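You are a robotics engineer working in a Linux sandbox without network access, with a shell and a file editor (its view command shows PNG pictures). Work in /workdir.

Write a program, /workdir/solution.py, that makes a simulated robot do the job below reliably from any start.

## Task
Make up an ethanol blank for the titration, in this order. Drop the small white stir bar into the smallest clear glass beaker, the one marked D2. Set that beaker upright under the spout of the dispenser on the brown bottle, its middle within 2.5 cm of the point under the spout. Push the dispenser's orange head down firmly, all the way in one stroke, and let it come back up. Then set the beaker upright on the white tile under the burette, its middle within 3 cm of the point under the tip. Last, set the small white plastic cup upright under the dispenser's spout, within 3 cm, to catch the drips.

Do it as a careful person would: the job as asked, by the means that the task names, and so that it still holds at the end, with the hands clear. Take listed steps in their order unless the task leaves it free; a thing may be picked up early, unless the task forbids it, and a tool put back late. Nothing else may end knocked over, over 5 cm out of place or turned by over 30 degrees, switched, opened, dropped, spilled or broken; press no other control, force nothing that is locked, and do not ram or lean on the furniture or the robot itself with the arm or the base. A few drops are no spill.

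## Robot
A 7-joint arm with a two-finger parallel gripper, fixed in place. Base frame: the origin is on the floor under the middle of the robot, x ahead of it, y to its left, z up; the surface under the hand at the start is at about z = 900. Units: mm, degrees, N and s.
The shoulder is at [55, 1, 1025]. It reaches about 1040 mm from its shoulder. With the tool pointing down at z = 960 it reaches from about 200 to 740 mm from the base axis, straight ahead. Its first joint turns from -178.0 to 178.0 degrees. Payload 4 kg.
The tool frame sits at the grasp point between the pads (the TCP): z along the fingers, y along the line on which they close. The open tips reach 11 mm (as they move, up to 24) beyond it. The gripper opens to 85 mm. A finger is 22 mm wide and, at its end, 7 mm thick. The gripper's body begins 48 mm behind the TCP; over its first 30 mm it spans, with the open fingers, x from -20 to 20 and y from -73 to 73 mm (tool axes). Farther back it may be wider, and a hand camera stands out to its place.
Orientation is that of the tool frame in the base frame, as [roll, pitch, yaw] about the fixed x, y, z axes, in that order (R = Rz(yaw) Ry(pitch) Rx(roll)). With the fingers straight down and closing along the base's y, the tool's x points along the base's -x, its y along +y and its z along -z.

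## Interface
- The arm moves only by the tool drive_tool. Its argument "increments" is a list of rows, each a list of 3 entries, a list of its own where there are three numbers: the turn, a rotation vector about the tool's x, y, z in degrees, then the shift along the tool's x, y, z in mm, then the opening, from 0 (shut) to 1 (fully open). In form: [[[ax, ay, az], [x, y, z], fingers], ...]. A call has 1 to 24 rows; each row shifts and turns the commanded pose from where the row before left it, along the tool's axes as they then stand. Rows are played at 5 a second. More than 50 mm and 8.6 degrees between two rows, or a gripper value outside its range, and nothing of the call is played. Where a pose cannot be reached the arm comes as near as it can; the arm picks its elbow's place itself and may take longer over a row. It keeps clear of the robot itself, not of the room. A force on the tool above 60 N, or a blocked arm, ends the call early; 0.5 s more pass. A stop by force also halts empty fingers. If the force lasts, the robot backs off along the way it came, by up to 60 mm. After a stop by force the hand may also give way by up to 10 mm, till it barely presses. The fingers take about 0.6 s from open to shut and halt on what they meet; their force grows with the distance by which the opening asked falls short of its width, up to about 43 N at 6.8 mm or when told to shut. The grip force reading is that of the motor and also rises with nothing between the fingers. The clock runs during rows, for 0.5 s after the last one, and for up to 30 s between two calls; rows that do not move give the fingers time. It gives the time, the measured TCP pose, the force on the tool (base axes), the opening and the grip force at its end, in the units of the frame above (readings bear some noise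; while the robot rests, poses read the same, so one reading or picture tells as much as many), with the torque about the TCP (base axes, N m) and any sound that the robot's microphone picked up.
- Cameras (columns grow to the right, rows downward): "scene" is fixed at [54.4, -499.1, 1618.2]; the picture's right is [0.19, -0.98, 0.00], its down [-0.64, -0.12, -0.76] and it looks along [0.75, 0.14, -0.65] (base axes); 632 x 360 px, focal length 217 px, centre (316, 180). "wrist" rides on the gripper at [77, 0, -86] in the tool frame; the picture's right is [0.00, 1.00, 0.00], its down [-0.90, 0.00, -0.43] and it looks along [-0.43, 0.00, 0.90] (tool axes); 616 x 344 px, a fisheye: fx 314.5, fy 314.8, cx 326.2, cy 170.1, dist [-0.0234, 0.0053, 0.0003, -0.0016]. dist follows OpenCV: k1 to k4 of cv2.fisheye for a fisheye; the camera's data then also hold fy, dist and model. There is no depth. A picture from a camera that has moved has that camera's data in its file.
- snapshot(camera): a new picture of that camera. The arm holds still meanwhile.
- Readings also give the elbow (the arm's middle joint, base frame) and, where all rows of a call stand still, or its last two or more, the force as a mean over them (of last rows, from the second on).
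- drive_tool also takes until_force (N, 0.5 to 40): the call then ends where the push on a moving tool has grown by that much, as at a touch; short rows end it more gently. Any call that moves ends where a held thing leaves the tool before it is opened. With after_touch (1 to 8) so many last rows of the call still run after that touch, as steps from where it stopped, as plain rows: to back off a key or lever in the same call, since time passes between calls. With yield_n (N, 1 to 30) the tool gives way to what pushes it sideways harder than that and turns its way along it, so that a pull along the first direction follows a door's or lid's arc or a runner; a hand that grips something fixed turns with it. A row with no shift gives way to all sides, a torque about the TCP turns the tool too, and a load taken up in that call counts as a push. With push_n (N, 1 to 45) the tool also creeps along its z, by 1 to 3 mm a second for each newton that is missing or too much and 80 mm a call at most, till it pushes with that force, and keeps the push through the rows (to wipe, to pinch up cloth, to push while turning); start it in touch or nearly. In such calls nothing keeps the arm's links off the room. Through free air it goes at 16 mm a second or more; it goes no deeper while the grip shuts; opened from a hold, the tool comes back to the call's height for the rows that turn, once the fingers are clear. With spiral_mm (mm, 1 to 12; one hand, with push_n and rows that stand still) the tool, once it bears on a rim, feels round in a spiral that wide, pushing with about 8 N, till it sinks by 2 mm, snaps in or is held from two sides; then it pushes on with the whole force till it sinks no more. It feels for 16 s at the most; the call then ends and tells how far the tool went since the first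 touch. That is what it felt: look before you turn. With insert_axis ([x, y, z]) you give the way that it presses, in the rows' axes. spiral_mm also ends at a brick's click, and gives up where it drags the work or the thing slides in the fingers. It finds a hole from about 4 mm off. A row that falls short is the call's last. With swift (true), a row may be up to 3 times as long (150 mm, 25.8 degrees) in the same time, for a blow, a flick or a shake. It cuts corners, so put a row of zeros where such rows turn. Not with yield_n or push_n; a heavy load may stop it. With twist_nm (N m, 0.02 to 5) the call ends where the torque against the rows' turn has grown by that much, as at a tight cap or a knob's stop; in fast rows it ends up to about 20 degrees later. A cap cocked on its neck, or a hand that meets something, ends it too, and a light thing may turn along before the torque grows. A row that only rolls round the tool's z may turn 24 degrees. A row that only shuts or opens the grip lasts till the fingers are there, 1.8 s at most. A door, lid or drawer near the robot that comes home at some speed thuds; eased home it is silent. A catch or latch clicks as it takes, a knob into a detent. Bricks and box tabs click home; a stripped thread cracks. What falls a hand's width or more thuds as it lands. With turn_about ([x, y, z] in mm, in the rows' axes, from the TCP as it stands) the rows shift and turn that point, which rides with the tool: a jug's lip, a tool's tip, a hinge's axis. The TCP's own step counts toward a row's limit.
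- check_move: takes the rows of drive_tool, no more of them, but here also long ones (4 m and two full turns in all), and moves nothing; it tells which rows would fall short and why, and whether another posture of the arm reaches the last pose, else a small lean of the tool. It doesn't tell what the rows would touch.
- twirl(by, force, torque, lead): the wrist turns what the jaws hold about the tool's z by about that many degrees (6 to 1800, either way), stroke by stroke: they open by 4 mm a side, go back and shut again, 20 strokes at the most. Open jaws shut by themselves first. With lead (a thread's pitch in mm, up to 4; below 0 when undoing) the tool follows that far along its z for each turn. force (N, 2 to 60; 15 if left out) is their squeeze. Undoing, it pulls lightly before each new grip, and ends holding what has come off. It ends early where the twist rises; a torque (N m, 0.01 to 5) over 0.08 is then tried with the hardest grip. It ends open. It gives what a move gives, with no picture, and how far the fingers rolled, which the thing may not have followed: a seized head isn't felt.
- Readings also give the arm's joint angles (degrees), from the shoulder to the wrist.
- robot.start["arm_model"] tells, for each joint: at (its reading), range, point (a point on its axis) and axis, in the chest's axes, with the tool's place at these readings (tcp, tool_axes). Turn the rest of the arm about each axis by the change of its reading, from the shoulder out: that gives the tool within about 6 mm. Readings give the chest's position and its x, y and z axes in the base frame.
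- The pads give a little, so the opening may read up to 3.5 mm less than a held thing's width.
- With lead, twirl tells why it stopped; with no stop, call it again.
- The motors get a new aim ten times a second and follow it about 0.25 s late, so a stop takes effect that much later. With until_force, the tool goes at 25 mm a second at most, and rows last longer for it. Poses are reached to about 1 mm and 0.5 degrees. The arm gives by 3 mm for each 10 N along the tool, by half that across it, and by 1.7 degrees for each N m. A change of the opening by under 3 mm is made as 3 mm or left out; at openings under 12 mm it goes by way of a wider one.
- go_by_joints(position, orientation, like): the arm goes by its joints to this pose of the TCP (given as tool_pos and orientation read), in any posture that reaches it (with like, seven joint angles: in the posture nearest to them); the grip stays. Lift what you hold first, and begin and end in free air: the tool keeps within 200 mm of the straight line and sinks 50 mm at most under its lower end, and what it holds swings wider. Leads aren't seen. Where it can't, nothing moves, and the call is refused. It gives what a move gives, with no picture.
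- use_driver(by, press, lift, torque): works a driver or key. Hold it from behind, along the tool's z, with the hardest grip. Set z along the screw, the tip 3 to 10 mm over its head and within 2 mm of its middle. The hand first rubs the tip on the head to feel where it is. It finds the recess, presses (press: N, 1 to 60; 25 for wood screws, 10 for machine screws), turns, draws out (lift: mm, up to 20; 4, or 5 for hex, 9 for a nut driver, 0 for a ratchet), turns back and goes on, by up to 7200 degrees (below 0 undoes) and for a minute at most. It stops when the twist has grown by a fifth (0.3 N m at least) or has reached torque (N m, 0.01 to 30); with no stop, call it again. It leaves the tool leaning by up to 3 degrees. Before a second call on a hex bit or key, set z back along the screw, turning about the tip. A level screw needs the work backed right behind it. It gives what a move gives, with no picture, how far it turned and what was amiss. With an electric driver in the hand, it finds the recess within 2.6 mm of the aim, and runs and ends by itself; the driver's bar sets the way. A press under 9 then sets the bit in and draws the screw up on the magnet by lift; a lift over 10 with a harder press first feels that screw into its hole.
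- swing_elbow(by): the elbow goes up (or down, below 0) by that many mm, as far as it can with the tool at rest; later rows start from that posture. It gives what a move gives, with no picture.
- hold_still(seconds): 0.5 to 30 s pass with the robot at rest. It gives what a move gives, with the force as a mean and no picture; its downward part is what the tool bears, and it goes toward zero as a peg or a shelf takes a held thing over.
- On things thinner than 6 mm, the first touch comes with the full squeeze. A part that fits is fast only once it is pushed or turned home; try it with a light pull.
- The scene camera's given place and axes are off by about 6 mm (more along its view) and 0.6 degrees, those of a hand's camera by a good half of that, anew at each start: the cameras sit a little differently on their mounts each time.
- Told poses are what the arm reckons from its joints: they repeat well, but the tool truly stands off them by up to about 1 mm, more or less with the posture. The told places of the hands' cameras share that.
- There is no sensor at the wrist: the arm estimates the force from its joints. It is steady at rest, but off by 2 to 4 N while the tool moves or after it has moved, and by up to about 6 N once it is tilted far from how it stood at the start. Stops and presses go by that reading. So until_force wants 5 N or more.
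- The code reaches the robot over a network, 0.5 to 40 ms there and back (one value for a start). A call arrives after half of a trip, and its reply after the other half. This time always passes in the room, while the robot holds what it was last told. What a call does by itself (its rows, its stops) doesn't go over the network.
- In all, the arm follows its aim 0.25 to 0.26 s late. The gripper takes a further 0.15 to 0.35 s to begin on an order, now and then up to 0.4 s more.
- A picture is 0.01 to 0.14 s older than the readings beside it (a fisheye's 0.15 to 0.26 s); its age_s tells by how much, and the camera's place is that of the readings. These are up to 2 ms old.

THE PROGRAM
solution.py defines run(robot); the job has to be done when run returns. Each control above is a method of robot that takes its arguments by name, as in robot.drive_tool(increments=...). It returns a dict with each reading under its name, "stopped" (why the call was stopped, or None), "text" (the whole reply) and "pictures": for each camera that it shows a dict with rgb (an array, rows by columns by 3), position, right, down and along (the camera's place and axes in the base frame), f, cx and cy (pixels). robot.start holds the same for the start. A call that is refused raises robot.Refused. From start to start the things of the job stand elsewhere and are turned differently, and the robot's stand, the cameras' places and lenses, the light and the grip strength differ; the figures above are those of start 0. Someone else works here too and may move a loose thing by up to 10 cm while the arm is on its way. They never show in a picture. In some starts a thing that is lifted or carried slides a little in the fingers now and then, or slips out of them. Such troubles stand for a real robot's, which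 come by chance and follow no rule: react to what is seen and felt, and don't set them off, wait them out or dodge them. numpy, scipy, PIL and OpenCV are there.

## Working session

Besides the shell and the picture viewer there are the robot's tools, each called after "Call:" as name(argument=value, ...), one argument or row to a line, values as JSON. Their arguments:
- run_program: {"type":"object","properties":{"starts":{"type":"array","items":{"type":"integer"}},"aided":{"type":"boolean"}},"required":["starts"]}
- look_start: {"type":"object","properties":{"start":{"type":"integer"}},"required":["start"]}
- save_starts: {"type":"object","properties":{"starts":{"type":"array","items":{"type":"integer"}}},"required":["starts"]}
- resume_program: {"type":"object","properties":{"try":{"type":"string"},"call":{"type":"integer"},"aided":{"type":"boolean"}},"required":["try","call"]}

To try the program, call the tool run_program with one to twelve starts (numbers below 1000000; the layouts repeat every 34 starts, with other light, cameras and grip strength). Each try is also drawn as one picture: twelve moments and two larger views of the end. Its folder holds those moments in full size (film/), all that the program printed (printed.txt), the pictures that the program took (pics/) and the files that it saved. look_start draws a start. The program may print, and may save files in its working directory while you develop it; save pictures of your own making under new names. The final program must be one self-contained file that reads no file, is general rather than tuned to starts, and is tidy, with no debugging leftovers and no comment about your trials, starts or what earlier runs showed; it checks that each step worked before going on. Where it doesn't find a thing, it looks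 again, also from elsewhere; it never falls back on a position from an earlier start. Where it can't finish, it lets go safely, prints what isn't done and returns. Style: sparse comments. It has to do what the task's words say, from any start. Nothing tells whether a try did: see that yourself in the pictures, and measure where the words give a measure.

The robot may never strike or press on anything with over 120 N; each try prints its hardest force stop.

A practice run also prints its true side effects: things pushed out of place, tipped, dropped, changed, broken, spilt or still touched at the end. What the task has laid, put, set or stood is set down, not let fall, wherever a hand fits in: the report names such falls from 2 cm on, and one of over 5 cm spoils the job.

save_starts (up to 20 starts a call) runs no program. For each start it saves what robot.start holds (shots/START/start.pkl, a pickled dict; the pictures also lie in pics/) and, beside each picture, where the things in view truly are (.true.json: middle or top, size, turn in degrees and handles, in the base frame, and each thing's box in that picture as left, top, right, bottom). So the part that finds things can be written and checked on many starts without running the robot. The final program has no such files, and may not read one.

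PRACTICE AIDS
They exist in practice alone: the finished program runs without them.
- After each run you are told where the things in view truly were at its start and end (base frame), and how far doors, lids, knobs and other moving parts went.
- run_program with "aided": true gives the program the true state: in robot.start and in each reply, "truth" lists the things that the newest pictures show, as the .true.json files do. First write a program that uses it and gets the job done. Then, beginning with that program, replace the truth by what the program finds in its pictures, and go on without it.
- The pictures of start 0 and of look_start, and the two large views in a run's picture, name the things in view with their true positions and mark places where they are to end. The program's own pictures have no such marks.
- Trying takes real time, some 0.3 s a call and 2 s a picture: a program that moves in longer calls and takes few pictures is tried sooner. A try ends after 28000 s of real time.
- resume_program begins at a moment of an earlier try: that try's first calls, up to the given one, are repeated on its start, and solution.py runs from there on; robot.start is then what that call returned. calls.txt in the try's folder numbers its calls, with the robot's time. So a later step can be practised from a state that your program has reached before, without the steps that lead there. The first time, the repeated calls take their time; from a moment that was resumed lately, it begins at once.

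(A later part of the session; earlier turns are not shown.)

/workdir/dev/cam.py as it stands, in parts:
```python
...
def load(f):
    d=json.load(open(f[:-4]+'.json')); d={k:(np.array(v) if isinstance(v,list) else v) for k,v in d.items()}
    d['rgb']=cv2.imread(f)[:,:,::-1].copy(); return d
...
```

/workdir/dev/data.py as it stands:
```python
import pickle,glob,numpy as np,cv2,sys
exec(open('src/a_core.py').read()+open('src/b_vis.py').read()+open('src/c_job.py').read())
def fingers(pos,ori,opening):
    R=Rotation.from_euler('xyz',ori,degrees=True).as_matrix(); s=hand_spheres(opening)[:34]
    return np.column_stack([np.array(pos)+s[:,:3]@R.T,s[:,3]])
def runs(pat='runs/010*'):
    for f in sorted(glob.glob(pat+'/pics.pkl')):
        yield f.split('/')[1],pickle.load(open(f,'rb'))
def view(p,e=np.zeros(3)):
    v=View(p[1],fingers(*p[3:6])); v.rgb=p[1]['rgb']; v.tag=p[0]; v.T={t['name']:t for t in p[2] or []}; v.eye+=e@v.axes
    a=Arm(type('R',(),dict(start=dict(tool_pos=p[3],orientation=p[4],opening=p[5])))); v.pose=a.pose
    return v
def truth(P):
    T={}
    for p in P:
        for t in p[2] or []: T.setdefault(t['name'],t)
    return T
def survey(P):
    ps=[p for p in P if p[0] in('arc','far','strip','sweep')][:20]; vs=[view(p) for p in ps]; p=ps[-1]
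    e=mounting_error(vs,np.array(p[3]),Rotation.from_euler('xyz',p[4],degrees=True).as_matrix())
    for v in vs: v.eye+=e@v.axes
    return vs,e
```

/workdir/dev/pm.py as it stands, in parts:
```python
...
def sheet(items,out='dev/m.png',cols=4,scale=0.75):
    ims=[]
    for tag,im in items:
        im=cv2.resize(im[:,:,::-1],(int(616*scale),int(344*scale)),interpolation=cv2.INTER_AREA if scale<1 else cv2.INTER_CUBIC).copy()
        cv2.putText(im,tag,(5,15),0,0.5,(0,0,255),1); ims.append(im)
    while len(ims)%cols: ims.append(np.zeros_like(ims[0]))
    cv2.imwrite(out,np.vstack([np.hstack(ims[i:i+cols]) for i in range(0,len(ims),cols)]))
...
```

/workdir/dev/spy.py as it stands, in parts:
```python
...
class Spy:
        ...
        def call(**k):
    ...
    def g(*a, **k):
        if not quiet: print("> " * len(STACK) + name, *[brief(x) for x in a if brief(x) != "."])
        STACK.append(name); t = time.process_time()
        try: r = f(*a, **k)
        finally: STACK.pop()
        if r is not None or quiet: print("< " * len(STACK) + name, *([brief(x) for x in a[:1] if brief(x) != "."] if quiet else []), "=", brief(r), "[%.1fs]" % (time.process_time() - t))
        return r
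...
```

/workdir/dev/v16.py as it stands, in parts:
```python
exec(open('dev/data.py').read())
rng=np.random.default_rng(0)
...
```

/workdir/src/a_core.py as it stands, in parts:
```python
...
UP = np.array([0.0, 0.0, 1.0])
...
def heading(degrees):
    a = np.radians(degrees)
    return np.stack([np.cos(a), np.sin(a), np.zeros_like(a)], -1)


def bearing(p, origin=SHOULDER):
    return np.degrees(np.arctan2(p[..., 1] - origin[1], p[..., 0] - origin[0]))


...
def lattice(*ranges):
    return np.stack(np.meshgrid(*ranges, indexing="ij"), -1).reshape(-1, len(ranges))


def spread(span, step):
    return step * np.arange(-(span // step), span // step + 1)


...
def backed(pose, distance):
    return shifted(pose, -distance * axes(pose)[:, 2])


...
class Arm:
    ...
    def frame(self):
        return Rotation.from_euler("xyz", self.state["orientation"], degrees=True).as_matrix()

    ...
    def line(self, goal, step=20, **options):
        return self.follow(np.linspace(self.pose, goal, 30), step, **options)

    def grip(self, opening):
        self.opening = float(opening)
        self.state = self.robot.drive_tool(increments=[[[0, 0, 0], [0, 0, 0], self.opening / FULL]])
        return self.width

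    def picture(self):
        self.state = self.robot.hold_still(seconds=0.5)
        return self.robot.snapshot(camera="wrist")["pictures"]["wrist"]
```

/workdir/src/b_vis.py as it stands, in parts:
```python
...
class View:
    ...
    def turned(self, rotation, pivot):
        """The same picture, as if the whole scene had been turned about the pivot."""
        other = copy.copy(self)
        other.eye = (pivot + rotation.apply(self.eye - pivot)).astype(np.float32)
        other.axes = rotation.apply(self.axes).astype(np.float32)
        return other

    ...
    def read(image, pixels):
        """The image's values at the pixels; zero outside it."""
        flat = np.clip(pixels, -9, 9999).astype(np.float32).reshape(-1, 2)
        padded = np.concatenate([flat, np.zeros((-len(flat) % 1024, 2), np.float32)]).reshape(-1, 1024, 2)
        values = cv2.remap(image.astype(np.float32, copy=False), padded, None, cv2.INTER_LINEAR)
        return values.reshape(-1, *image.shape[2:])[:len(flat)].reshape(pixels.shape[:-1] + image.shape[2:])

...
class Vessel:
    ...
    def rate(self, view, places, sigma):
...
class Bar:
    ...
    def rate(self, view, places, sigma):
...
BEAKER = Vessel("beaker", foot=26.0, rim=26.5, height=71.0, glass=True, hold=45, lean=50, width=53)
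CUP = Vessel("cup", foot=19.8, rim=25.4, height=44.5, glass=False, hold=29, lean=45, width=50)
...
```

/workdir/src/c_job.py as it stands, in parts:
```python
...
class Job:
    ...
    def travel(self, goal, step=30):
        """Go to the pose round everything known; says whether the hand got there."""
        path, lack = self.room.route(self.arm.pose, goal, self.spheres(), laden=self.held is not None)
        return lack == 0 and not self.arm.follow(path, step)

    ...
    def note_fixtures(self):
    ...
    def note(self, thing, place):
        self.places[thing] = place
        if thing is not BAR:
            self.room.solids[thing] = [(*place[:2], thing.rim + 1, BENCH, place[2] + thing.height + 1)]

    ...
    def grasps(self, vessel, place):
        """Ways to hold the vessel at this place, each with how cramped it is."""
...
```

```bash
cd /workdir && show(){ awk -v a="  #$2 " -v n=$3 'index($0,a)==1{f=1} f&&c++<n' runs/$1*/log.txt | grep -v 'stir bar \[' | sed -E 's/ q \[[^]]*\]//; s/\[\(.(mean force|stops so far).*//' | cut -c1-170; echo ----; }; show 013_start4 129 6; show 013_start18 134 24; show 013_start23 179 36
```

```text
  #129 drive_tool t=166.4 [629.9, -389.1, 1220.8] open 0.0 22.0 F [0.1, -1.5, 20.9]  
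  #130 swing_elbow t=167.2 [629.9, -389.1, 1220.8] open 0.0 21.9 F [-0.1, -1.2, 21.2]  [('out of reach, approached as far as the arm can', 'row 1')]
  #131 drive_tool t=169.4 [629.7, -389.3, 1224.2] open 0.0 21.9 F [-1.5, 0.3, 4.7] stopped in row 6: the arm was blocked; the commanded pose is now the m 
  #132 drive_tool t=171.5 [631.8, -390.8, 1283.3] open 0.0 25.5 F [-1.1, 0.4, -1.3]  
  #133 drive_tool t=173.0 [631.7, -390.7, 1283.3] open 85.3 0.1 F [-0.6, -0.2, -0.1]  
> head_is_up
----
----
  #179 drive_tool t=229.9 [331.6, 162.4, 991.1] open 85.1 0.1 F [-2.3, -0.9, 0.7]  
< travel = True [0.3s]
  pic 44 move
< < search cup = ((0.15, [329.5, 105.9, 900.0, 0.0]), (-0.12, [330.4, 112.7, 900.0, 0.0]), (-0.12, [324.4, 110.7, 900.0, 0.0]), (-0.12, [327.2, 99.1, 900.0, 0.0])) [0.0s]
< stayed cup = [329.5, 105.9, 900.0, 0.0] [0.0s]
  #182 drive_tool t=233.3 [329.2, 100.7, 931.2] open 85.1 0.0 F [-2.1, -0.9, 0.8]  
  #183 drive_tool t=234.8 [329.3, 100.9, 931.6] open 50.8 21.1 F [-1.3, -1.2, 1.7]  
     ~ sample cup [329.0, 102.0, 923.0] tilt 2 yaw 133.0 rel [-0.  1. -9.]
  #184 drive_tool t=236.1 [331.1, 103.0, 955.7] open 51.3 20.8 F [-2.5, -1.2, 0.9]  
     ~ sample cup [331.0, 104.0, 947.0] tilt 2 yaw 133.0 rel [-0.  1. -9.]
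  #185 drive_tool t=238.3 [407.5, 144.5, 956.5] open 49.3 20.7 F [-0.4, -2.6, 2.4]  
     ~ sample cup [407.0, 148.0, 923.0] tilt 0 yaw 147.0 rel [ -0.   4. -34.]
  pic 45 move/slid
< < pose_in_hand cup = (30, -12) [0.0s]
< slid = slid [0.1s]
> release
  pic 46 move/release
< < pose_in_hand cup = (33, -18) [0.0s]
> > right -18
  #190 drive_tool t=241.9 [406.9, 144.8, 956.9] open 49.3 20.7 F [-2.5, -1.1, 5.3]  
     ~ sample cup [408.0, 144.0, 924.0] tilt 4 yaw 148.0 rel [  1.  -1. -33.]
  #191 drive_tool t=243.0 [407.4, 144.3, 956.5] open 49.3 20.5 F [-0.6, -0.9, 1.5] stopped in row 3: the force on the tool changed by as much as was aske 
     ~ sample cup [407.0, 145.0, 924.0] tilt 0 yaw 148.0 rel [ -0.   1. -32.]
  #192 drive_tool t=244.3 [407.3, 144.3, 956.5] open 85.1 0.1 F [-0.7, -1.1, 1.6]  
     ~ sample cup [407.0, 145.0, 923.0] tilt 0 yaw 148.0 rel [ -0.   1. -34.]
> > withdraw
  #193 drive_tool t=246.2 [391.6, 184.4, 1025.5] open 85.1 0.0 F [-2.2, -1.7, 2.5]  
> find cup
  #194 drive_tool t=248.4 [378.9, 156.4, 1030.8] open 85.1 0.1 F [0.0, -0.3, 0.4]  
  #195 drive_tool t=250.5 [366.5, 126.2, 1036.0] open 85.1 0.0 F [0.4, 0.1, 0.4]  
< < travel = True [0.0s]
  pic 47 move/find
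< < search cup = ((0.24, [408.1, 146.0, 900.0, 0.0]), (-0.11, [409.6, 151.1, 900.0, 0.0]), (-0.11, [414.1, 145.0, 900.0, 0.0]), (-0.12, [408.8, 137.5, 900.0, 0.0])) [0.0s
< find = [408.1, 146.0, 900.0, 0.0] [0.1s]
< plan_move = ([406.3, 147.1, 931.1, 307.0, 45.0], arr, [547.1, 223.8, 931.1, 305.3, 45.0]) [0.1s]
  #198 drive_tool t=252.4 [366.3, 126.3, 1035.7] open 85.1 0.2 F [0.2, -0.5, 0.4]  
----
```

```bash
cd /workdir && show(){ awk -v a="  #$2 " -v n=$3 'index($0,a)==1{f=1} f&&c++<n' runs/$1*/log.txt | grep -v 'stir bar \[' | sed -E 's/ q \[[^]]*\]//; s/\[\(.(mean force|stops so far).*//' | cut -c1-170; echo ----; }; show 013_start26 170 18;  show 013_start26 224 18; python - <<'EOF'
import pickle,sys
sys.path.insert(0,'dev'); from pm import sheet
it=[]
for r,idx in(('013_start18',[28,33,34,35]),('013_start23',[44,45,46,47]),('013_start26',[40,50,51,52])):
    P=pickle.load(open(f'runs/{r}/pics.pkl','rb'))
    it+=[(f'{r[9:]} {i} {P[i][0]}',P[i][1]['rgb']) for i in idx]
sheet(it,cols=4,scale=0.7)
EOF
```

```text
  #170 drive_tool t=222.1 [567.2, 92.2, 984.2] open 53.2 21.5 F [2.1, 3.9, -5.0]  
     ~ beaker [569.0, 92.0, 945.0] tilt 0 yaw -65.0 rel [  2.  -0. -39.]
     ~ beaker [569.0, 93.0, 945.0] tilt 0 yaw -65.0 rel [  2.   0. -39.]
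  pic 40 move/slid
< < pose_in_hand beaker = (30, 0) [0.0s]
< slid = slid [0.1s]
> release
  pic 41 move/release
< < pose_in_hand beaker = (30, 0) [0.0s]
  #175 drive_tool t=225.9 [567.3, 92.9, 975.5] open 53.2 21.0 F [3.9, 4.9, -3.8] stopped in row 5: the force on the tool changed by as much as was aske 
     ~ beaker [569.0, 93.0, 936.0] tilt 0 yaw -65.0 rel [  2.   0. -40.]
  #176 drive_tool t=227.1 [567.3, 92.8, 975.4] open 85.1 0.0 F [4.2, 4.8, -4.2]  
> > withdraw
  #177 drive_tool t=229.2 [510.6, 125.1, 1029.8] open 85.1 0.0 F [3.0, 3.0, -3.7]  
> find beaker
  #178 drive_tool t=231.6 [490.4, 98.3, 1030.4] open 85.1 0.0 F [1.3, 3.4, -1.4]  
----
  #224 drive_tool t=292.7 [379.3, 141.0, 955.7] open 48.8 22.1 F [1.1, 3.8, -3.3]  
     ~ sample cup [386.0, 140.0, 927.0] tilt 12 yaw 104.0 rel [  7.  -1. -29.]
  pic 51 move/slid
< < pose_in_hand cup = (21, -12) [0.0s]
< slid = slid [0.1s]
> release
  pic 52 move/release
< < pose_in_hand cup = (21, -12) [0.0s]
  #229 drive_tool t=296.0 [379.1, 141.5, 954.9] open 48.8 22.1 F [3.0, 3.8, -1.7] stopped in row 3: the force on the tool changed by as much as was aske 
     ~ sample cup [386.0, 140.0, 926.0] tilt 12 yaw 104.0 rel [  7.  -2. -29.]
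  #230 drive_tool t=297.2 [379.1, 141.5, 954.9] open 84.7 0.0 F [3.2, 3.4, -3.3]  
     ~ sample cup [384.0, 145.0, 923.0] tilt 0 yaw 104.0 rel [  5.   4. -32.]
> > withdraw
  #231 drive_tool t=299.3 [350.6, 164.5, 1034.0] open 84.7 0.0 F [1.3, 4.1, -4.3]  
> find cup
  #232 drive_tool t=301.7 [344.6, 143.9, 1034.2] open 84.7 0.1 F [0.4, 3.3, -1.3]  
  #233 drive_tool t=304.0 [338.5, 123.5, 1036.6] open 84.7 0.0 F [0.2, 3.9, -1.9]  
< < travel = True [0.0s]
----
```

View /workdir/dev/m.png

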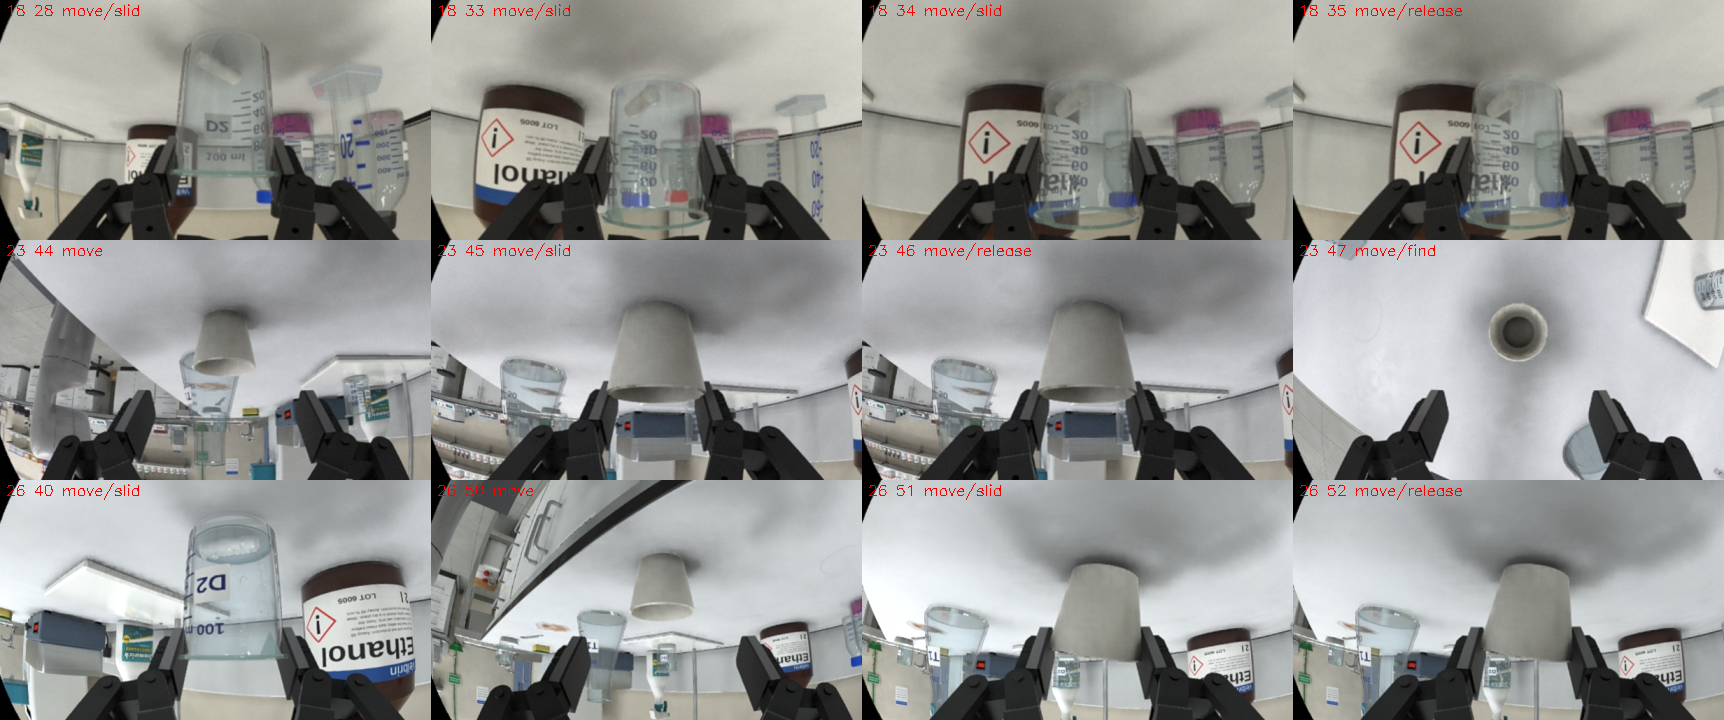

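```bash
cd /workdir && for r in 013_start4 013_start18 012_start0; do awk '/^dispense/{f=1} f&&/^move/{exit} f' runs/$r/log.txt | grep '^  #' | tail -8 | sed -E 's/ q \[[^]]*\]//' | cut -c1-260; echo; done; grep -n -i -B2 -A2 'press\|stroke' dev/aid1.py | head -40; grep -h 'as much as' runs/010_start10/log.txt | sed -E 's/ q \[[^]]*\]//'| cut -c1-200
```

```text
  #127 drive_tool t=162.0 [630.5, -390.4, 1289.1] open 0.0 25.9 F [-0.9, 0.8, -0.1]  
  #128 drive_tool t=163.1 [630.0, -389.6, 1267.8] open 0.0 25.6 F [-0.5, 0.2, 0.5]  
  #129 drive_tool t=166.4 [629.9, -389.1, 1220.8] open 0.0 22.0 F [0.1, -1.5, 20.9]  
  #130 swing_elbow t=167.2 [629.9, -389.1, 1220.8] open 0.0 21.9 F [-0.1, -1.2, 21.2]  [('out of reach, approached as far as the arm can', 'row 1')]
  #131 drive_tool t=169.4 [629.7, -389.3, 1224.2] open 0.0 21.9 F [-1.5, 0.3, 4.7] stopped in row 6: the arm was blocked; the commanded pose is now the m [('stops so far', 1), ('stopped in row 6', 'the arm was blocked; the commanded pose is now the measured on
  #132 drive_tool t=171.5 [631.8, -390.8, 1283.3] open 0.0 25.5 F [-1.1, 0.4, -1.3]  [('stops so far', 1)]
  #133 drive_tool t=173.0 [631.7, -390.7, 1283.3] open 85.3 0.1 F [-0.6, -0.2, -0.1]  [('mean force', [-1.16, 0.36, -1.15]), ('stops so far', 1)]
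  #134 drive_tool t=175.3 [588.1, -289.8, 1247.7] open 85.3 0.1 F [-0.4, -1.3, -0.2]  [('stops so far', 1)]

  #180 drive_tool t=237.3 [629.6, -321.9, 1287.9] open 0.0 25.6 F [0.6, -0.8, 0.1]  
  #181 drive_tool t=238.4 [627.9, -321.8, 1267.1] open 0.0 25.9 F [0.3, -0.8, 0.9]  
  #182 drive_tool t=241.8 [628.8, -320.5, 1220.9] open 0.0 21.8 F [-1.0, -4.4, 23.9]  
  #183 swing_elbow t=242.6 [628.8, -320.5, 1220.9] open 0.0 22.2 F [-1.2, -4.3, 24.0]  [('out of reach, approached as far as the arm can', 'row 1')]
  #184 drive_tool t=244.8 [628.5, -320.3, 1224.4] open 0.0 22.3 F [-1.4, -1.0, 5.5] stopped in row 6: the arm was blocked; the commanded pose is now the m [('stops so far', 1), ('stopped in row 6', 'the arm was blocked; the commanded pose is now the measured o
  #185 drive_tool t=246.9 [630.0, -322.6, 1282.8] open 0.0 25.7 F [0.7, -0.6, 1.4]  [('stops so far', 1)]
  #186 drive_tool t=248.4 [630.2, -322.6, 1282.5] open 85.1 0.0 F [0.5, -0.2, 1.5]  [('mean force', [0.41, -0.24, 1.57]), ('stops so far', 1)]
  #187 drive_tool t=250.8 [578.2, -225.8, 1246.3] open 85.1 0.0 F [-0.1, -0.7, 1.3]  [('stops so far', 1)]

  #148 swing_elbow t=188.1 [628.8, -390.1, 1287.2] open 0.0 34.9 F [-1.9, -0.1, -0.8]  [('out of reach, approached as far as the arm can', 'row 1')]
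  #149 drive_tool t=189.2 [629.0, -389.9, 1267.4] open 0.0 35.0 F [-1.2, -0.9, -0.3]  
  #150 drive_tool t=192.7 [629.1, -389.0, 1220.9] open 0.0 33.0 F [-0.6, -3.0, 24.0]  
  #151 swing_elbow t=194.1 [629.1, -389.1, 1220.9] open 0.0 32.8 F [0.1, -2.6, 22.9]  [('out of reach, approached as far as the arm can', 'row 1')]
  #152 drive_tool t=196.3 [628.8, -388.7, 1224.0] open 0.0 33.0 F [-4.2, 0.2, 4.6] stopped in row 6: the arm was blocked; the commanded pose is now the m [('stops so far', 1), ('stopped in row 6', 'the arm was blocked; the commanded pose is now the measured on
  #153 drive_tool t=198.5 [630.3, -390.6, 1282.4] open 0.0 34.7 F [-1.0, -1.0, -1.3]  [('stops so far', 1)]
  #154 drive_tool t=200.1 [630.3, -390.7, 1282.9] open 84.8 0.0 F [-1.2, -0.9, -0.2]  [('mean force', [-1.09, -0.92, -0.62]), ('stops so far', 1)]
  #155 drive_tool t=202.2 [587.0, -290.2, 1246.0] open 84.8 0.0 F [-1.6, -1.0, 0.0]  [('stops so far', 1)]

157-    travel(shifted(q, 15 * UP)); snap("head near")
158-    z0 = arm.position[2]
159:    arm.line(shifted(arm.pose, -70 * UP), 5, until_force=30); snap("pressed")
160:    print("stroke", z0 - arm.position[2], T["dispenser piston"]["now"])
161-    arm.line(shifted(q, 25 * UP), 8); snap("head up"); print(T["dispenser piston"]["now"])
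162-    move("beaker", tile, 912, range(-70, 71, 10))
  #51 drive_tool t=72.8 [504.7, -263.7, 947.4] open 54.0 34.7 F [-1.2, -1.6, 0.6] stopped in row 10: the force on the tool changed by as much as was ask elbow [259, 27, 1395] [('stopped in row 10', "t
  #77 drive_tool t=113.4 [319.6, -486.3, 958.1] open 53.2 35.2 F [-0.4, -2.7, 0.0] stopped in row 10: the force on the tool changed by as much as was ask elbow [217, -130, 1393] [('stopped in row 10',
  #96 drive_tool t=142.5 [505.9, -262.9, 931.3] open 50.0 26.0 F [-1.2, -2.2, 0.0] stopped in row 10: the force on the tool changed by as much as was ask elbow [273, -163, 1349] [('stopped in row 10',
```

```bash
cd /workdir && sed -n 125,131p runs/013_start4/calls.txt | cut -c1-200; cat src/a_core.py > solution.py; cat >> solution.py <<'EOF'

def run(robot):
    arm = Arm(robot); arm.opening = 0
    f = arm.frame; down = (f.T @ -UP)
    for k, d in enumerate([20] + [3] * 17):
        r = robot.drive_tool(increments=[[[0, 0, 0], (down * d).tolist(), 0]])
        p = [t for t in r.get("truth", []) if "piston" in t["name"]]
        print(k, r["tool_pos"], r["orientation"], r["contact_force"], r["ft_torque"], r["grip_force"], p[0]["now"] if p else None, r["stopped"])
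    print(r["text"][:900])
EOF
```

```text
125 157.5 s snapshot
126 159.4 s drive_tool
127 162.0 s drive_tool
128 163.1 s drive_tool
129 166.4 s drive_tool
130 167.2 s swing_elbow
131 169.4 s drive_tool
```

Call:
resume_program(
  try="runs/013_start4",
  call=128,
  aided=true,
)

```text
start 4: the program ran to its end; ended at 176 s after 18 calls; force stops 0; side effects: dispenser piston is still touched; picture: runs/014_start4/film.png
truly, at the start (base frame, mm): stir bar middle [482.0, -92.0, 905.0], turned -36.0 degrees; beaker middle [443.0, -147.0, 936.0], turned -162.0 degrees; dispenser filling spot top [541.0, -301.0, 900.0], turned -135.0 degrees; dispenser piston middle [636.0, -396.0, 1207.0], slid to -0.0 (shut 0.0, open 25.0); burette tile top [354.0, -523.0, 912.0], turned -135.0 degrees; sample cup middle [253.0, -137.0, 923.0], turned -67.0 degrees; measuring cylinder middle [629.0, -78.0, 1000.0], turned -135.0 degrees; conical flask middle [219.0, -290.0, 970.0], turned -135.0 degrees; bottle cap middle [707.0, -184.0, 1021.0], turned -135.0 degrees; media bottle middle [707.0, -184.0, 965.0], turned -135.0 degrees; bottle cap middle [792.0, -71.0, 1059.0], turned -135.0 degrees
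truly, at the end (base frame, mm): beaker middle [541.0, -300.0, 936.0], turned -172.0 degrees; dispenser filling spot top [541.0, -301.0, 900.0], turned -135.0 degrees; dispenser piston middle [636.0, -396.0, 1182.0], slid to 25.0 (shut 0.0, open 25.0); burette tile top [354.0, -523.0, 912.0], turned -135.0 degrees; sample cup middle [253.0, -137.0, 923.0], turned -67.0 degrees; bottle-top dispenser middle [611.0, -371.0, 1030.0], turned -135.0 degrees; bottle cap middle [813.0, -290.0, 1021.0], turned -135.0 degrees; bottle cap middle [707.0, -184.0, 1021.0], turned -135.0 degrees; burette stopcock middle [335.0, -504.0, 1137.0], turned to -0.0 degrees (shut 0.0, open 90.0); media bottle middle [813.0, -290.0, 965.0], turned -135.0 degrees; media bottle middle [707.0, -184.0, 965.0], turned -135.0 degrees; bottle cap middle [891.0, -212.0, 1021.0], turned -135.0 degrees; bottle cap middle [792.0, -71.0, 1059.0], turned -135.0 degrees; measuring cylinder middle [629.0, -78.0, 1000.0], turned -135.0 degrees; media bottle middle [891.0, -212.0, 965.0], turned -135.0 degrees; media bottle middle [792.0, -71.0, 984.0], turned -135.0 degrees
truly, parts that move: dispenser piston slides from 0 (shut) to 25 (open) mm: -0 at the start, -0 to 25 on the way, 25 at the end; burette stopcock turns from 0 (shut) to 90 (open) degrees: -0 at the start, -0 to -0 on the way, -0 at the end
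0 [630.2, -388.9, 1248.1] [-180.0, -44.9, -34.4] [-0.8, 0.7, 0.4] [0.05, 0.55, -0.38] 25.6 -0.0 None
1 [630.6, -389.0, 1245.2] [-179.9, -44.9, -34.4] [-0.1, 0.3, 2.2] [0.1, 0.51, -0.31] 22.1 1.3 None
2 [630.5, -388.9, 1242.1] [-179.9, -44.9, -34.4] [0.6, 0.3, 2.5] [0.12, 0.67, -0.38] 21.5 4.3 None
3 [630.3, -388.8, 1239.3] [-180.0, -44.9, -34.4] [0.4, 0.0, 2.4] [0.05, 0.58, -0.32] 21.7 7.1 None
4 [630.4, -388.9, 1237.1] [-179.9, -45.0, -34.4] [0.3, -0.1, 2.9] [0.05, 0.38, -0.32] 22.2 9.2 None
5 [630.5, -388.8, 1234.5] [-179.9, -45.1, -34.4] [0.3, -1.4, 3.4] [0.2, 0.38, -0.15] 22.6 11.9 None
6 [630.3, -388.9, 1232.5] [-179.9, -45.1, -34.4] [-0.6, -0.5, 3.8] [0.05, 0.27, -0.24] 22.1 14.0 None
7 [630.4, -388.9, 1229.9] [-179.9, -45.2, -34.4] [-0.2, -2.3, 4.7] [0.3, 0.27, -0.09] 21.7 16.5 None
8 [630.4, -388.6, 1227.7] [-179.9, -45.2, -34.4] [-0.6, -2.5, 4.8] [0.19, 0.2, -0.01] 22.2 18.6 None
9 [630.2, -388.8, 1225.3] [-179.9, -45.3, -34.4] [0.3, -1.5, 4.6] [0.17, 0.3, -0.23] 21.8 21.0 None
10 [630.6, -389.0, 1222.5] [-179.9, -45.4, -34.4] [0.9, -0.9, 5.1] [0.15, 0.26, -0.25] 21.7 23.6 None
11 [630.5, -388.6, 1221.2] [180.0, -45.5, -34.4] [0.4, -0.6, 6.4] [0.14, 0.22, -0.14] 22.0 25.0 None
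12 [630.4, -388.6, 1221.2] [180.0, -45.6, -34.4] [-1.7, 0.6, 8.7] [0.17, 0.24, -0.13] 22.2 25.0 None
13 [630.3, -388.5, 1221.1] [-180.0, -45.9, -34.3] [-1.8, 0.6, 11.2] [0.14, 0.24, -0.14] 21.8 25.0 None
14 [630.2, -388.5, 1221.0] [180.0, -46.2, -34.3] [-1.6, 0.4, 13.8] [0.14, 0.21, -0.13] 22.1 25.0 None
15 [630.1, -388.4, 1220.9] [180.0, -46.5, -34.3] [-1.6, 0.4, 16.4] [0.11, 0.19, -0.14] 22.3 25.0 None
16 [630.0, -388.3, 1220.8] [179.9, -46.8, -34.3] [-1.5, 0.2, 19.4] [0.12, 0.19, -0.14] 22.0 25.0 None
17 [629.7, -388.6, 1220.8] [179.9, -47.1, -34.3] [-0.9, 0.0, 22.1] [0.09, 0.19, -0.25] 22.0 25.0 None
time_s: 175.8
tool_pos: [629.7, -388.6, 1220.8]
orientation: [179.9, -47.1, -34.3]
contact_force: [-0.9, 0.0, 22.1]
ft_torque: [0.09, 0.19, -0.25]
opening: 0.0
grip_force: 22.0
joint angles: [-43.8, 21.7, -15.4, 66.5, 10.4, 45.6, -6.5]
elbow: [167.1, -111.2, 1415.8]
joints allow a turn about the tool's z of: [200.0, -210.0]
chest position: [-0.3, 0.3, 1024.8]
chest axes: [[1.0, 0.0, 0.0005], [0.0, 1.0, -0.0003], [-0.0005, 0.0003, 1.0]]
```

```bash
cd /workdir && cat > dev/press.py <<'EOF'

import pickle
def run(robot):
    job = Job(robot); arm = job.arm; arm.opening = 0
    job.head = np.array([636, -396, 1207.]); job.spot = np.array([541, -301, 900.]); job.tile = np.array([354, -523, 900.]); job.note_fixtures()
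    job.room.solids["flask"] = [(219, -290, 45, 900, 1045), (629, -78, 30, 900, 1105)]
    above = arm.pose; down = arm.frame.T @ -UP
    for part in ROWS:
        r = robot.drive_tool(increments=[[[0, 0, 0], (down * d).tolist(), 0] for d in part])
        print(r["time_s"], r["tool_pos"], r["contact_force"], r["stopped"])
    r = robot.drive_tool(increments=[[[0, 0, 0], (-down * 10).tolist(), 0]] * 9); arm.state = r
    arm.grip(85); job.note(BEAKER, np.array([541, -300, 900., 0]))
    pose = min(job.grasps(BEAKER, job.places[BEAKER]), key=lambda o: o[0])[1]
    job.travel(backed(pose, 85)); arm.line(backed(pose, 30), 10)
    cv2.imwrite("level.png", arm.picture()["rgb"][:, :, ::-1])
EOF
cat src/a_core.py src/b_vis.py src/c_job.py dev/press.py > solution.py; echo 'ROWS=[[17.5]*4]' >> solution.py
```

```text
(no output)
```

Call:
resume_program(
  try="runs/013_start4",
  call=128,
)

```text
start 4: the program ran to its end; ended at 180 s after 9 calls; force stops 0; side effects: none; picture: runs/015_start4/film.png
truly, at the start (base frame, mm): stir bar middle [482.0, -92.0, 905.0], turned -36.0 degrees; beaker middle [443.0, -147.0, 936.0], turned -162.0 degrees; dispenser filling spot top [541.0, -301.0, 900.0], turned -135.0 degrees; dispenser piston middle [636.0, -396.0, 1207.0], slid to -0.0 (shut 0.0, open 25.0); burette tile top [354.0, -523.0, 912.0], turned -135.0 degrees; sample cup middle [253.0, -137.0, 923.0], turned -67.0 degrees; measuring cylinder middle [629.0, -78.0, 1000.0], turned -135.0 degrees; conical flask middle [219.0, -290.0, 970.0], turned -135.0 degrees; bottle cap middle [707.0, -184.0, 1021.0], turned -135.0 degrees; media bottle middle [707.0, -184.0, 965.0], turned -135.0 degrees; bottle cap middle [792.0, -71.0, 1059.0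], turned -135.0 degrees
truly, at the end (base frame, mm): stir bar middle [548.0, -308.0, 909.0], turned 44.0 degrees; beaker middle [541.0, -300.0, 936.0], turned -172.0 degrees; dispenser filling spot top [541.0, -301.0, 900.0], turned -135.0 degrees; dispenser piston middle [636.0, -396.0, 1207.0], slid to -0.0 (shut 0.0, open 25.0); burette tile top [354.0, -523.0, 912.0], turned -135.0 degrees; sample cup middle [253.0, -137.0, 923.0], turned -67.0 degrees; bottle-top dispenser middle [611.0, -371.0, 1030.0], turned -135.0 degrees; media bottle middle [707.0, -184.0, 965.0], turned -135.0 degrees; bottle cap middle [707.0, -184.0, 1021.0], turned -135.0 degrees; measuring cylinder middle [629.0, -78.0, 1000.0], turned -135.0 degrees; media bottle middle [813.0, -290.0, 965.0], turned -135.0 degrees; bottle cap middle [813.0, -290.0, 1021.0], turned -135.0 degrees; conical flask middle [219.0, -290.0, 970.0], turned -135.0 degrees; media bottle middle [792.0, -71.0, 984.0], turned -135.0 degrees; bottle cap middle [792.0, -71.0, 1059.0], turned -135.0 degrees; burette stopcock middle [335.0, -504.0, 1137.0], turned to -0.0 degrees (shut 0.0, open 90.0)
truly, parts that move: dispenser piston slides from 0 (shut) to 25 (open) mm: -0 at the start, -0 to 25 on the way, -0 at the end; burette stopcock turns from 0 (shut) to 90 (open) degrees: -0 at the start, -0 to -0 on the way, -0 at the end
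164.4 [630.7, -388.8, 1220.7] [0.0, -0.4, 21.2] None
```

```bash
cd /workdir && cat src/a_core.py src/b_vis.py src/c_job.py dev/press.py > solution.py; echo 'ROWS=[[18],[1.0]*24,[1.0]*24]' >> solution.py
```

```text
(no output)
```

Call:
resume_program(
  try="runs/013_start4",
  call=128,
)

```text
start 4: the program ran to its end; ended at 188 s after 11 calls; force stops 0; side effects: none; picture: runs/016_start4/film.png
truly, at the start (base frame, mm): stir bar middle [482.0, -92.0, 905.0], turned -36.0 degrees; beaker middle [443.0, -147.0, 936.0], turned -162.0 degrees; dispenser filling spot top [541.0, -301.0, 900.0], turned -135.0 degrees; dispenser piston middle [636.0, -396.0, 1207.0], slid to -0.0 (shut 0.0, open 25.0); burette tile top [354.0, -523.0, 912.0], turned -135.0 degrees; sample cup middle [253.0, -137.0, 923.0], turned -67.0 degrees; measuring cylinder middle [629.0, -78.0, 1000.0], turned -135.0 degrees; conical flask middle [219.0, -290.0, 970.0], turned -135.0 degrees; bottle cap middle [707.0, -184.0, 1021.0], turned -135.0 degrees; media bottle middle [707.0, -184.0, 965.0], turned -135.0 degrees; bottle cap middle [792.0, -71.0, 1059.0], turned -135.0 degrees
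truly, at the end (base frame, mm): stir bar middle [548.0, -308.0, 909.0], turned 44.0 degrees; beaker middle [541.0, -300.0, 936.0], turned -172.0 degrees; dispenser filling spot top [541.0, -301.0, 900.0], turned -135.0 degrees; dispenser piston middle [636.0, -396.0, 1207.0], slid to -0.0 (shut 0.0, open 25.0); burette tile top [354.0, -523.0, 912.0], turned -135.0 degrees; sample cup middle [253.0, -137.0, 923.0], turned -67.0 degrees; bottle-top dispenser middle [611.0, -371.0, 1030.0], turned -135.0 degrees; media bottle middle [707.0, -184.0, 965.0], turned -135.0 degrees; bottle cap middle [707.0, -184.0, 1021.0], turned -135.0 degrees; measuring cylinder middle [629.0, -78.0, 1000.0], turned -135.0 degrees; media bottle middle [813.0, -290.0, 965.0], turned -135.0 degrees; bottle cap middle [813.0, -290.0, 1021.0], turned -135.0 degrees; conical flask middle [219.0, -290.0, 970.0], turned -135.0 degrees; media bottle middle [792.0, -71.0, 984.0], turned -135.0 degrees; bottle cap middle [792.0, -71.0, 1059.0], turned -135.0 degrees; burette stopcock middle [335.0, -504.0, 1137.0], turned to -0.0 degrees (shut 0.0, open 90.0)
truly, parts that move: dispenser piston slides from 0 (shut) to 25 (open) mm: -0 at the start, -0 to 25 on the way, -0 at the end; burette stopcock turns from 0 (shut) to 90 (open) degrees: -0 at the start, -0 to -0 on the way, -0 at the end
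164.0 [630.4, -389.1, 1250.0] [-0.9, 1.0, 0.3] None
169.3 [630.5, -389.0, 1228.9] [0.1, -1.7, 5.9] None
174.6 [629.8, -388.5, 1220.8] [-1.1, -0.9, 19.1] None
```

```bash
cd /workdir && python - <<'EOF'
import cv2,numpy as np,pickle
P=pickle.load(open('runs/013_start4/pics.pkl','rb'))
i=[k for k,p in enumerate(P) if p[0]=='move'][1]
ims=[cv2.imread(f'runs/{r}_start4/level.png') for r in('015','016')]+[P[i][1]['rgb'][:,:,::-1]]
cv2.imwrite('dev/m.png',np.hstack([cv2.resize(m[::-1,::-1][:,150:450],None,fx=1.8,fy=1.8,interpolation=cv2.INTER_CUBIC) for m in ims]))
EOF
```

```text
(no output)
```

View /workdir/dev/m.png

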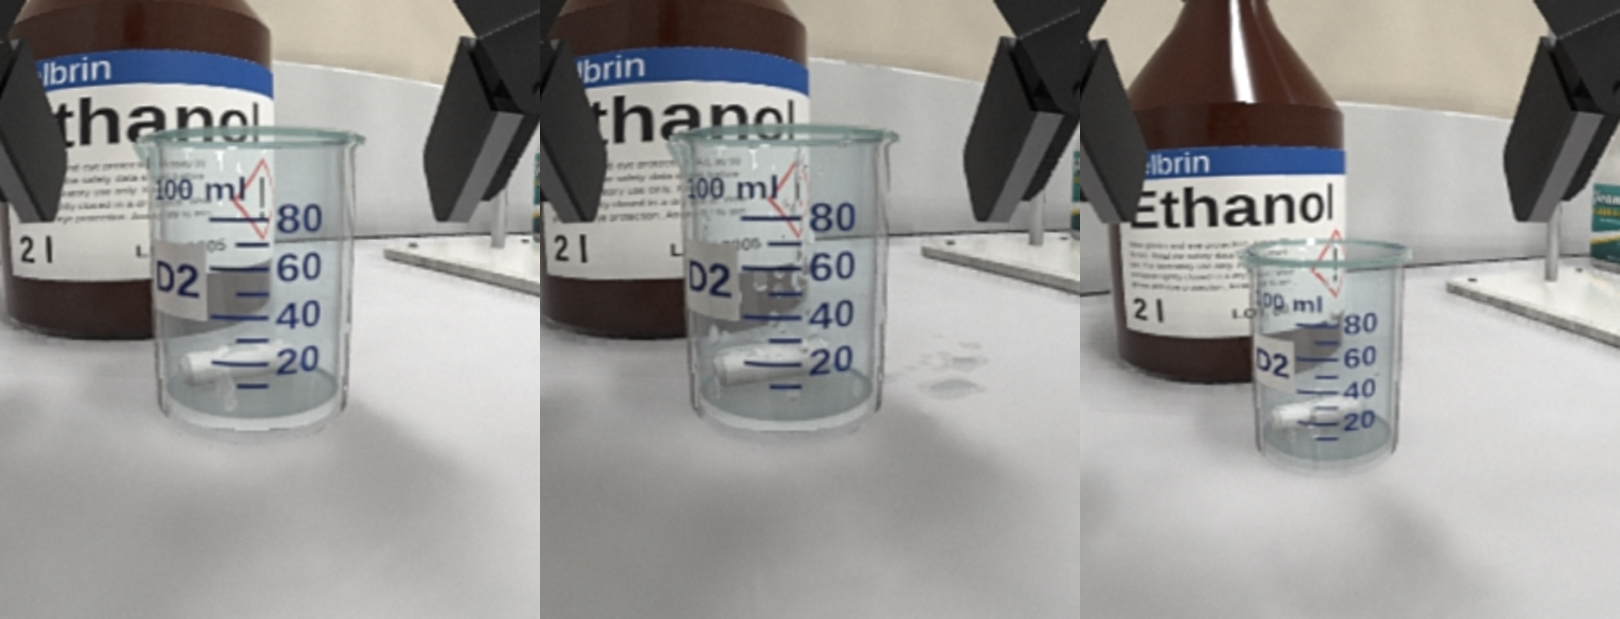

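```bash
cd /workdir && cat > dev/v17.py <<'EOF'
exec(open('dev/data.py').read())
D=[]
for pat in('runs/010*','runs/012_start0','runs/013*','runs/01[7-9]*','runs/02*'):
  for name,P in runs(pat):
    if len(P)<25: continue
    vs,e=survey(P)
    for i,p in enumerate(P):
        if not(p[0].startswith(('grip ','carried ')) or p[0].endswith(('/slid',))): continue
        v=view(p,e)
        c=[(np.linalg.norm(np.subtract(v.T[n]['centre'],p[3])),n) for n in('beaker','sample cup') if n in v.T]
        if not c or min(c)[0]>70: continue
        n=min(c)[1]; t=v.T[n]
        D.append((name,i,n,t,p,e))
print(len(D),D[0][3])
pickle.dump(D,open('dev/inhand.pkl','wb'))
EOF
python dev/v17.py
```

```text
160 {'name': 'beaker', 'centre': [498.0, 96.0, 936.0], 'size': [56.0, 53.0, 72.0], 'yaw': -160.0, 'tilt': 0, 'foot_top_z': [900.0, 972.0]}
```

```bash
cd /workdir && cat > dev/v18.py <<'EOF'
exec(open('dev/data.py').read())
D=pickle.load(open('dev/inhand.pkl','rb'))
def table(vessel, view, grasp):
    ahead = heading(bearing(grasp) + grasp[3])
    shifts = lattice(spread(18, 3), np.arange(-42, 22, 3))
    places = np.zeros((len(shifts), 4))
    places[:, :3] = grasp[:3] + (3 + shifts[:, :1]) * ahead + (shifts[:, 1:] - vessel.hold - 2) * UP
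    fine=np.zeros((25,4)); g=lattice(spread(2,1.),spread(2,1.)); fine[:,:3]=g[:,:1]*ahead+g[:,1:]*UP
    side=np.append(np.cross(UP,ahead),0)
    out=[]
    for tilt in range(-60, 61, 6):
        v=view.turned(Rotation.from_rotvec(tilt * np.cross(UP, ahead), degrees=True), grasp[:3])
        rating, cover = vessel.rate(v, places, 3.0)
        sc=rating*np.sqrt(cover); b=np.argmax(sc)
        r2,c2=vessel.rate(v,np.vstack([places[b]+fine+k*side for k in(-3,-1.5,0,1.5,3)]),1.2)
        out.append((tilt,sc[b],(r2*np.sqrt(c2)).max(),shifts[b,0],-shifts[b,1]))
    return np.array(out)
R=[]
for name,i,n,t,p,e in D:
    V=BEAKER if n=='beaker' else CUP; v=view(p,e)
    tb=table(V,v,v.pose); rel=np.subtract(t['centre'],p[3])
    sunk=-(rel[2]-(V.height/2-V.hold-2))
    R.append((name,i,n,t['tilt'],sunk,tb))
pickle.dump(R,open('dev/tables.pkl','wb'))
for name,i,n,tilt,sunk,tb in R:
    a=tb[np.argmax(tb[:,1])]; s=(tb[:,1]+tb[:,2])/2; b=tb[np.argmax(s)]
    if abs(a[0])>6 or abs(b[0])>6 or tilt>5 or abs(sunk)>5 or abs(b[4])>6: print(name[:11],i,n[-3:],'true tilt',tilt,'sunk %.0f'%sunk,'| coarse',a[[0,3,4]],'%.2f vs %.2f'%(a[1],tb[10,1]),'| both',b[[0,3,4]],'%.2f vs %.2f'%(s.max(),s[9:12].max()))
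EOF
python dev/v18.py
```

```text
010_start10 34 cup true tilt 1 sunk -0 | coarse [-18.   3.   6.] 0.47 vs 0.40 | both [-6.  0.  3.] 0.42 vs 0.42
010_start18 18 ker true tilt 0 sunk 23 | coarse [ 0.  0. 24.] 0.65 vs 0.65 | both [ 0.  0. 24.] 0.55 vs 0.55
010_start18 27 ker true tilt 0 sunk -0 | coarse [12. -6. -3.] 0.66 vs 0.62 | both [12. -6. -3.] 0.54 vs 0.53
010_start21 28 ker true tilt 1 sunk -0 | coarse [12.  6.  6.] 0.56 vs 0.49 | both [12.  6.  6.] 0.47 vs 0.44
010_start21 35 cup true tilt 38 sunk -12 | coarse [36.  0. -9.] 0.38 vs 0.31 | both [36.  0. -9.] 0.33 vs 0.26
010_start23 18 ker true tilt 0 sunk 22 | coarse [24. 15. 42.] 0.44 vs 0.14 | both [24. 15. 42.] 0.37 vs 0.23
010_start23 28 ker true tilt 0 sunk -1 | coarse [ 24. -12.  -3.] 0.52 vs 0.52 | both [ 24. -12.  -3.] 0.45 vs 0.45
010_start23 34 cup true tilt 0 sunk -0 | coarse [-18.  18.   6.] 0.45 vs 0.37 | both [-6.  0.  3.] 0.38 vs 0.38
010_start26 28 ker true tilt 0 sunk -1 | coarse [18. -9. -6.] 0.44 vs 0.42 | both [12. -6. -6.] 0.39 vs 0.37
010_start26 35 cup true tilt 0 sunk -0 | coarse [-12.   3.   3.] 0.52 vs 0.46 | both [-6.  0.  3.] 0.44 vs 0.44
010_start26 36 cup true tilt 23 sunk 17 | coarse [ 12.  18. -12.] 0.28 vs 0.18 | both [-18.  -9.  30.] 0.23 vs 0.18
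010_start26 38 cup true tilt 0 sunk -1 | coarse [-12.   3.   3.] 0.50 vs 0.49 | both [ 0. -3.  0.] 0.44 vs 0.44
010_start28 18 ker true tilt 0 sunk -2 | coarse [6. 9. 9.] 0.43 vs 0.37 | both [6. 9. 9.] 0.35 vs 0.35
010_start29 27 ker true tilt 0 sunk -1 | coarse [12. -3. -3.] 0.68 vs 0.65 | both [12. -3. -3.] 0.57 vs 0.57
010_start29 28 ker true tilt 0 sunk -0 | coarse [12. -6. -3.] 0.68 vs 0.65 | both [0. 3. 0.] 0.58 vs 0.58
010_start31 34 cup true tilt 1 sunk -0 | coarse [-12.   0.   3.] 0.49 vs 0.48 | both [ 0. -3.  0.] 0.42 vs 0.42
010_start32 34 cup true tilt 0 sunk -0 | coarse [-12.   0.   3.] 0.57 vs 0.52 | both [-12.   0.   3.] 0.49 vs 0.46
010_start5 18 ker true tilt 0 sunk -1 | coarse [24.  9.  0.] 0.51 vs 0.50 | both [24.  9.  0.] 0.46 vs 0.44
010_start5 34 cup true tilt 0 sunk -0 | coarse [-12.   0.   3.] 0.49 vs 0.44 | both [ 0. -3.  0.] 0.43 vs 0.43
010_start6 17 ker true tilt 0 sunk -1 | coarse [12.  6.  6.] 0.44 vs 0.39 | both [0. 3. 0.] 0.36 vs 0.36
010_start6 18 ker true tilt 1 sunk 4 | coarse [12.  0.  9.] 0.49 vs 0.48 | both [0. 0. 6.] 0.43 vs 0.43
010_start6 34 cup true tilt 0 sunk 0 | coarse [-12.   6.   3.] 0.57 vs 0.51 | both [-12.   6.   3.] 0.47 vs 0.46
012_start0 27 ker true tilt 0 sunk -1 | coarse [12. -6. -3.] 0.46 vs 0.45 | both [ 6.  0. -3.] 0.40 vs 0.40
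012_start0 28 ker true tilt 0 sunk -1 | coarse [12. -3. -3.] 0.45 vs 0.43 | both [ 0.  3. -3.] 0.39 vs 0.39
012_start0 29 ker true tilt 0 sunk -0 | coarse [12. -6. -3.] 0.45 vs 0.42 | both [0. 0. 0.] 0.38 vs 0.38
012_start0 31 ker true tilt 0 sunk -1 | coarse [0. 0. 0.] 0.43 vs 0.43 | both [12.  3.  6.] 0.38 vs 0.35
012_start0 38 ker true tilt 0 sunk 0 | coarse [12. -3. -3.] 0.58 vs 0.56 | both [12. -3. -3.] 0.50 vs 0.47
013_start18 28 ker true tilt 2 sunk 22 | coarse [ 0.  0. 24.] 0.61 vs 0.61 | both [ 0.  0. 24.] 0.50 vs 0.50
013_start18 33 ker true tilt 0 sunk -2 | coarse [12. -3. -3.] 0.57 vs 0.54 | both [ 6.  0. -3.] 0.50 vs 0.50
013_start18 34 ker true tilt 0 sunk -1 | coarse [24. -9. -3.] 0.51 vs 0.43 | both [24. -9. -3.] 0.43 vs 0.39
013_start21 29 ker true tilt 1 sunk -0 | coarse [12.  0.  6.] 0.44 vs 0.42 | both [0. 0. 0.] 0.38 vs 0.38
013_start21 30 ker true tilt 1 sunk 0 | coarse [12.  0.  6.] 0.44 vs 0.41 | both [0. 0. 0.] 0.37 vs 0.37
013_start21 45 cup true tilt 1 sunk 1 | coarse [-12.   0.   6.] 0.49 vs 0.43 | both [ 0. -6.  3.] 0.43 vs 0.43
013_start21 46 cup true tilt 2 sunk 1 | coarse [-12.   0.   6.] 0.43 vs 0.35 | both [  6. -12.   0.] 0.39 vs 0.39
013_start21 47 cup true tilt 1 sunk 1 | coarse [-12.   0.   6.] 0.41 vs 0.35 | both [  6. -12.   0.] 0.41 vs 0.41
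013_start21 48 cup true tilt 1 sunk 1 | coarse [-12.   0.   6.] 0.43 vs 0.37 | both [  6. -12.   0.] 0.43 vs 0.43
013_start21 49 cup true tilt 2 sunk 2 | coarse [-12.   0.   6.] 0.45 vs 0.41 | both [ 0. -6.  3.] 0.38 vs 0.38
013_start23 45 cup true tilt 0 sunk 25 | coarse [-12.   3.  30.] 0.67 vs 0.62 | both [-12.   3.  30.] 0.57 vs 0.54
013_start26 27 ker true tilt 0 sunk 24 | coarse [ 0.  3. 24.] 0.66 vs 0.66 | both [ 0.  3. 24.] 0.60 vs 0.60
013_start26 31 ker true tilt 0 sunk -2 | coarse [12. -3. -3.] 0.40 vs 0.39 | both [12. -3. -3.] 0.34 vs 0.33
013_start26 33 ker true tilt 0 sunk -2 | coarse [12. 18.  3.] 0.48 vs 0.40 | both [12. 18.  3.] 0.43 vs 0.34
013_start26 40 ker true tilt 0 sunk 28 | coarse [ 0. 18. 30.] 0.75 vs 0.75 | both [ 0. 18. 30.] 0.67 vs 0.67
013_start26 44 ker true tilt 1 sunk 12 | coarse [0. 9. 9.] 0.72 vs 0.72 | both [0. 9. 9.] 0.64 vs 0.64
013_start26 45 ker true tilt 1 sunk 12 | coarse [0. 9. 9.] 0.73 vs 0.73 | both [0. 9. 9.] 0.63 vs 0.63
013_start26 46 ker true tilt 2 sunk 11 | coarse [0. 9. 9.] 0.76 vs 0.76 | both [0. 9. 9.] 0.66 vs 0.66
013_start26 51 cup true tilt 12 sunk 20 | coarse [-12.   3.  21.] 0.47 vs 0.41 | both [-12.   3.  21.] 0.38 vs 0.37
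013_start26 56 cup true tilt 1 sunk -0 | coarse [-12.   0.   3.] 0.49 vs 0.46 | both [ 6. -9. -3.] 0.46 vs 0.46
013_start26 57 cup true tilt 1 sunk 0 | coarse [-12.   3.   3.] 0.44 vs 0.40 | both [-6.  0.  3.] 0.40 vs 0.40
013_start29 27 ker true tilt 0 sunk -0 | coarse [12. -3. -3.] 0.54 vs 0.53 | both [0. 3. 0.] 0.51 vs 0.51
013_start29 40 ker true tilt 0 sunk -1 | coarse [12. -6. -3.] 0.64 vs 0.63 | both [12. -6. -3.] 0.56 vs 0.53
```

```bash
cd /workdir && cat > dev/moves.py <<'EOF'
import sys,re,glob,numpy as np
for f in sorted(sum([glob.glob(f'runs/{a}*/log.txt') for a in sys.argv[1:]],[])):
    T={}; call=''; prev=''; ctx=''
    for l in open(f):
        if l.startswith('  #'): prev,call=call,l
        elif not l.startswith(('  ','<')): ctx=l.strip()
        m=re.match(r'\s+~ (.*?) (\[[^]]*\]) tilt (\S+) yaw (\S+) rel \[(.*)\]',l)
        if m:
            n=m.group(1); c=np.array(eval(m.group(2))); rel=np.array([float(x) for x in m.group(5).split()])
            if n in T and np.linalg.norm(c-T[n][0])>4 and np.linalg.norm(rel)>60 and not(n=='stir bar' and c[2]>906):
                print(f[5:17],n,T[n][0],'->',c,'d=%.0f'%np.linalg.norm(c-T[n][0]),'rel',rel,'|',ctx[:30],'|',re.sub(r' open.*','',prev.strip()),re.sub(r' open.*','',call.strip()))
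            T[n]=(c,rel)
EOF
python dev/moves.py 00 010 011 012 013 | cut -c1-260
```

```text
(no output)
```

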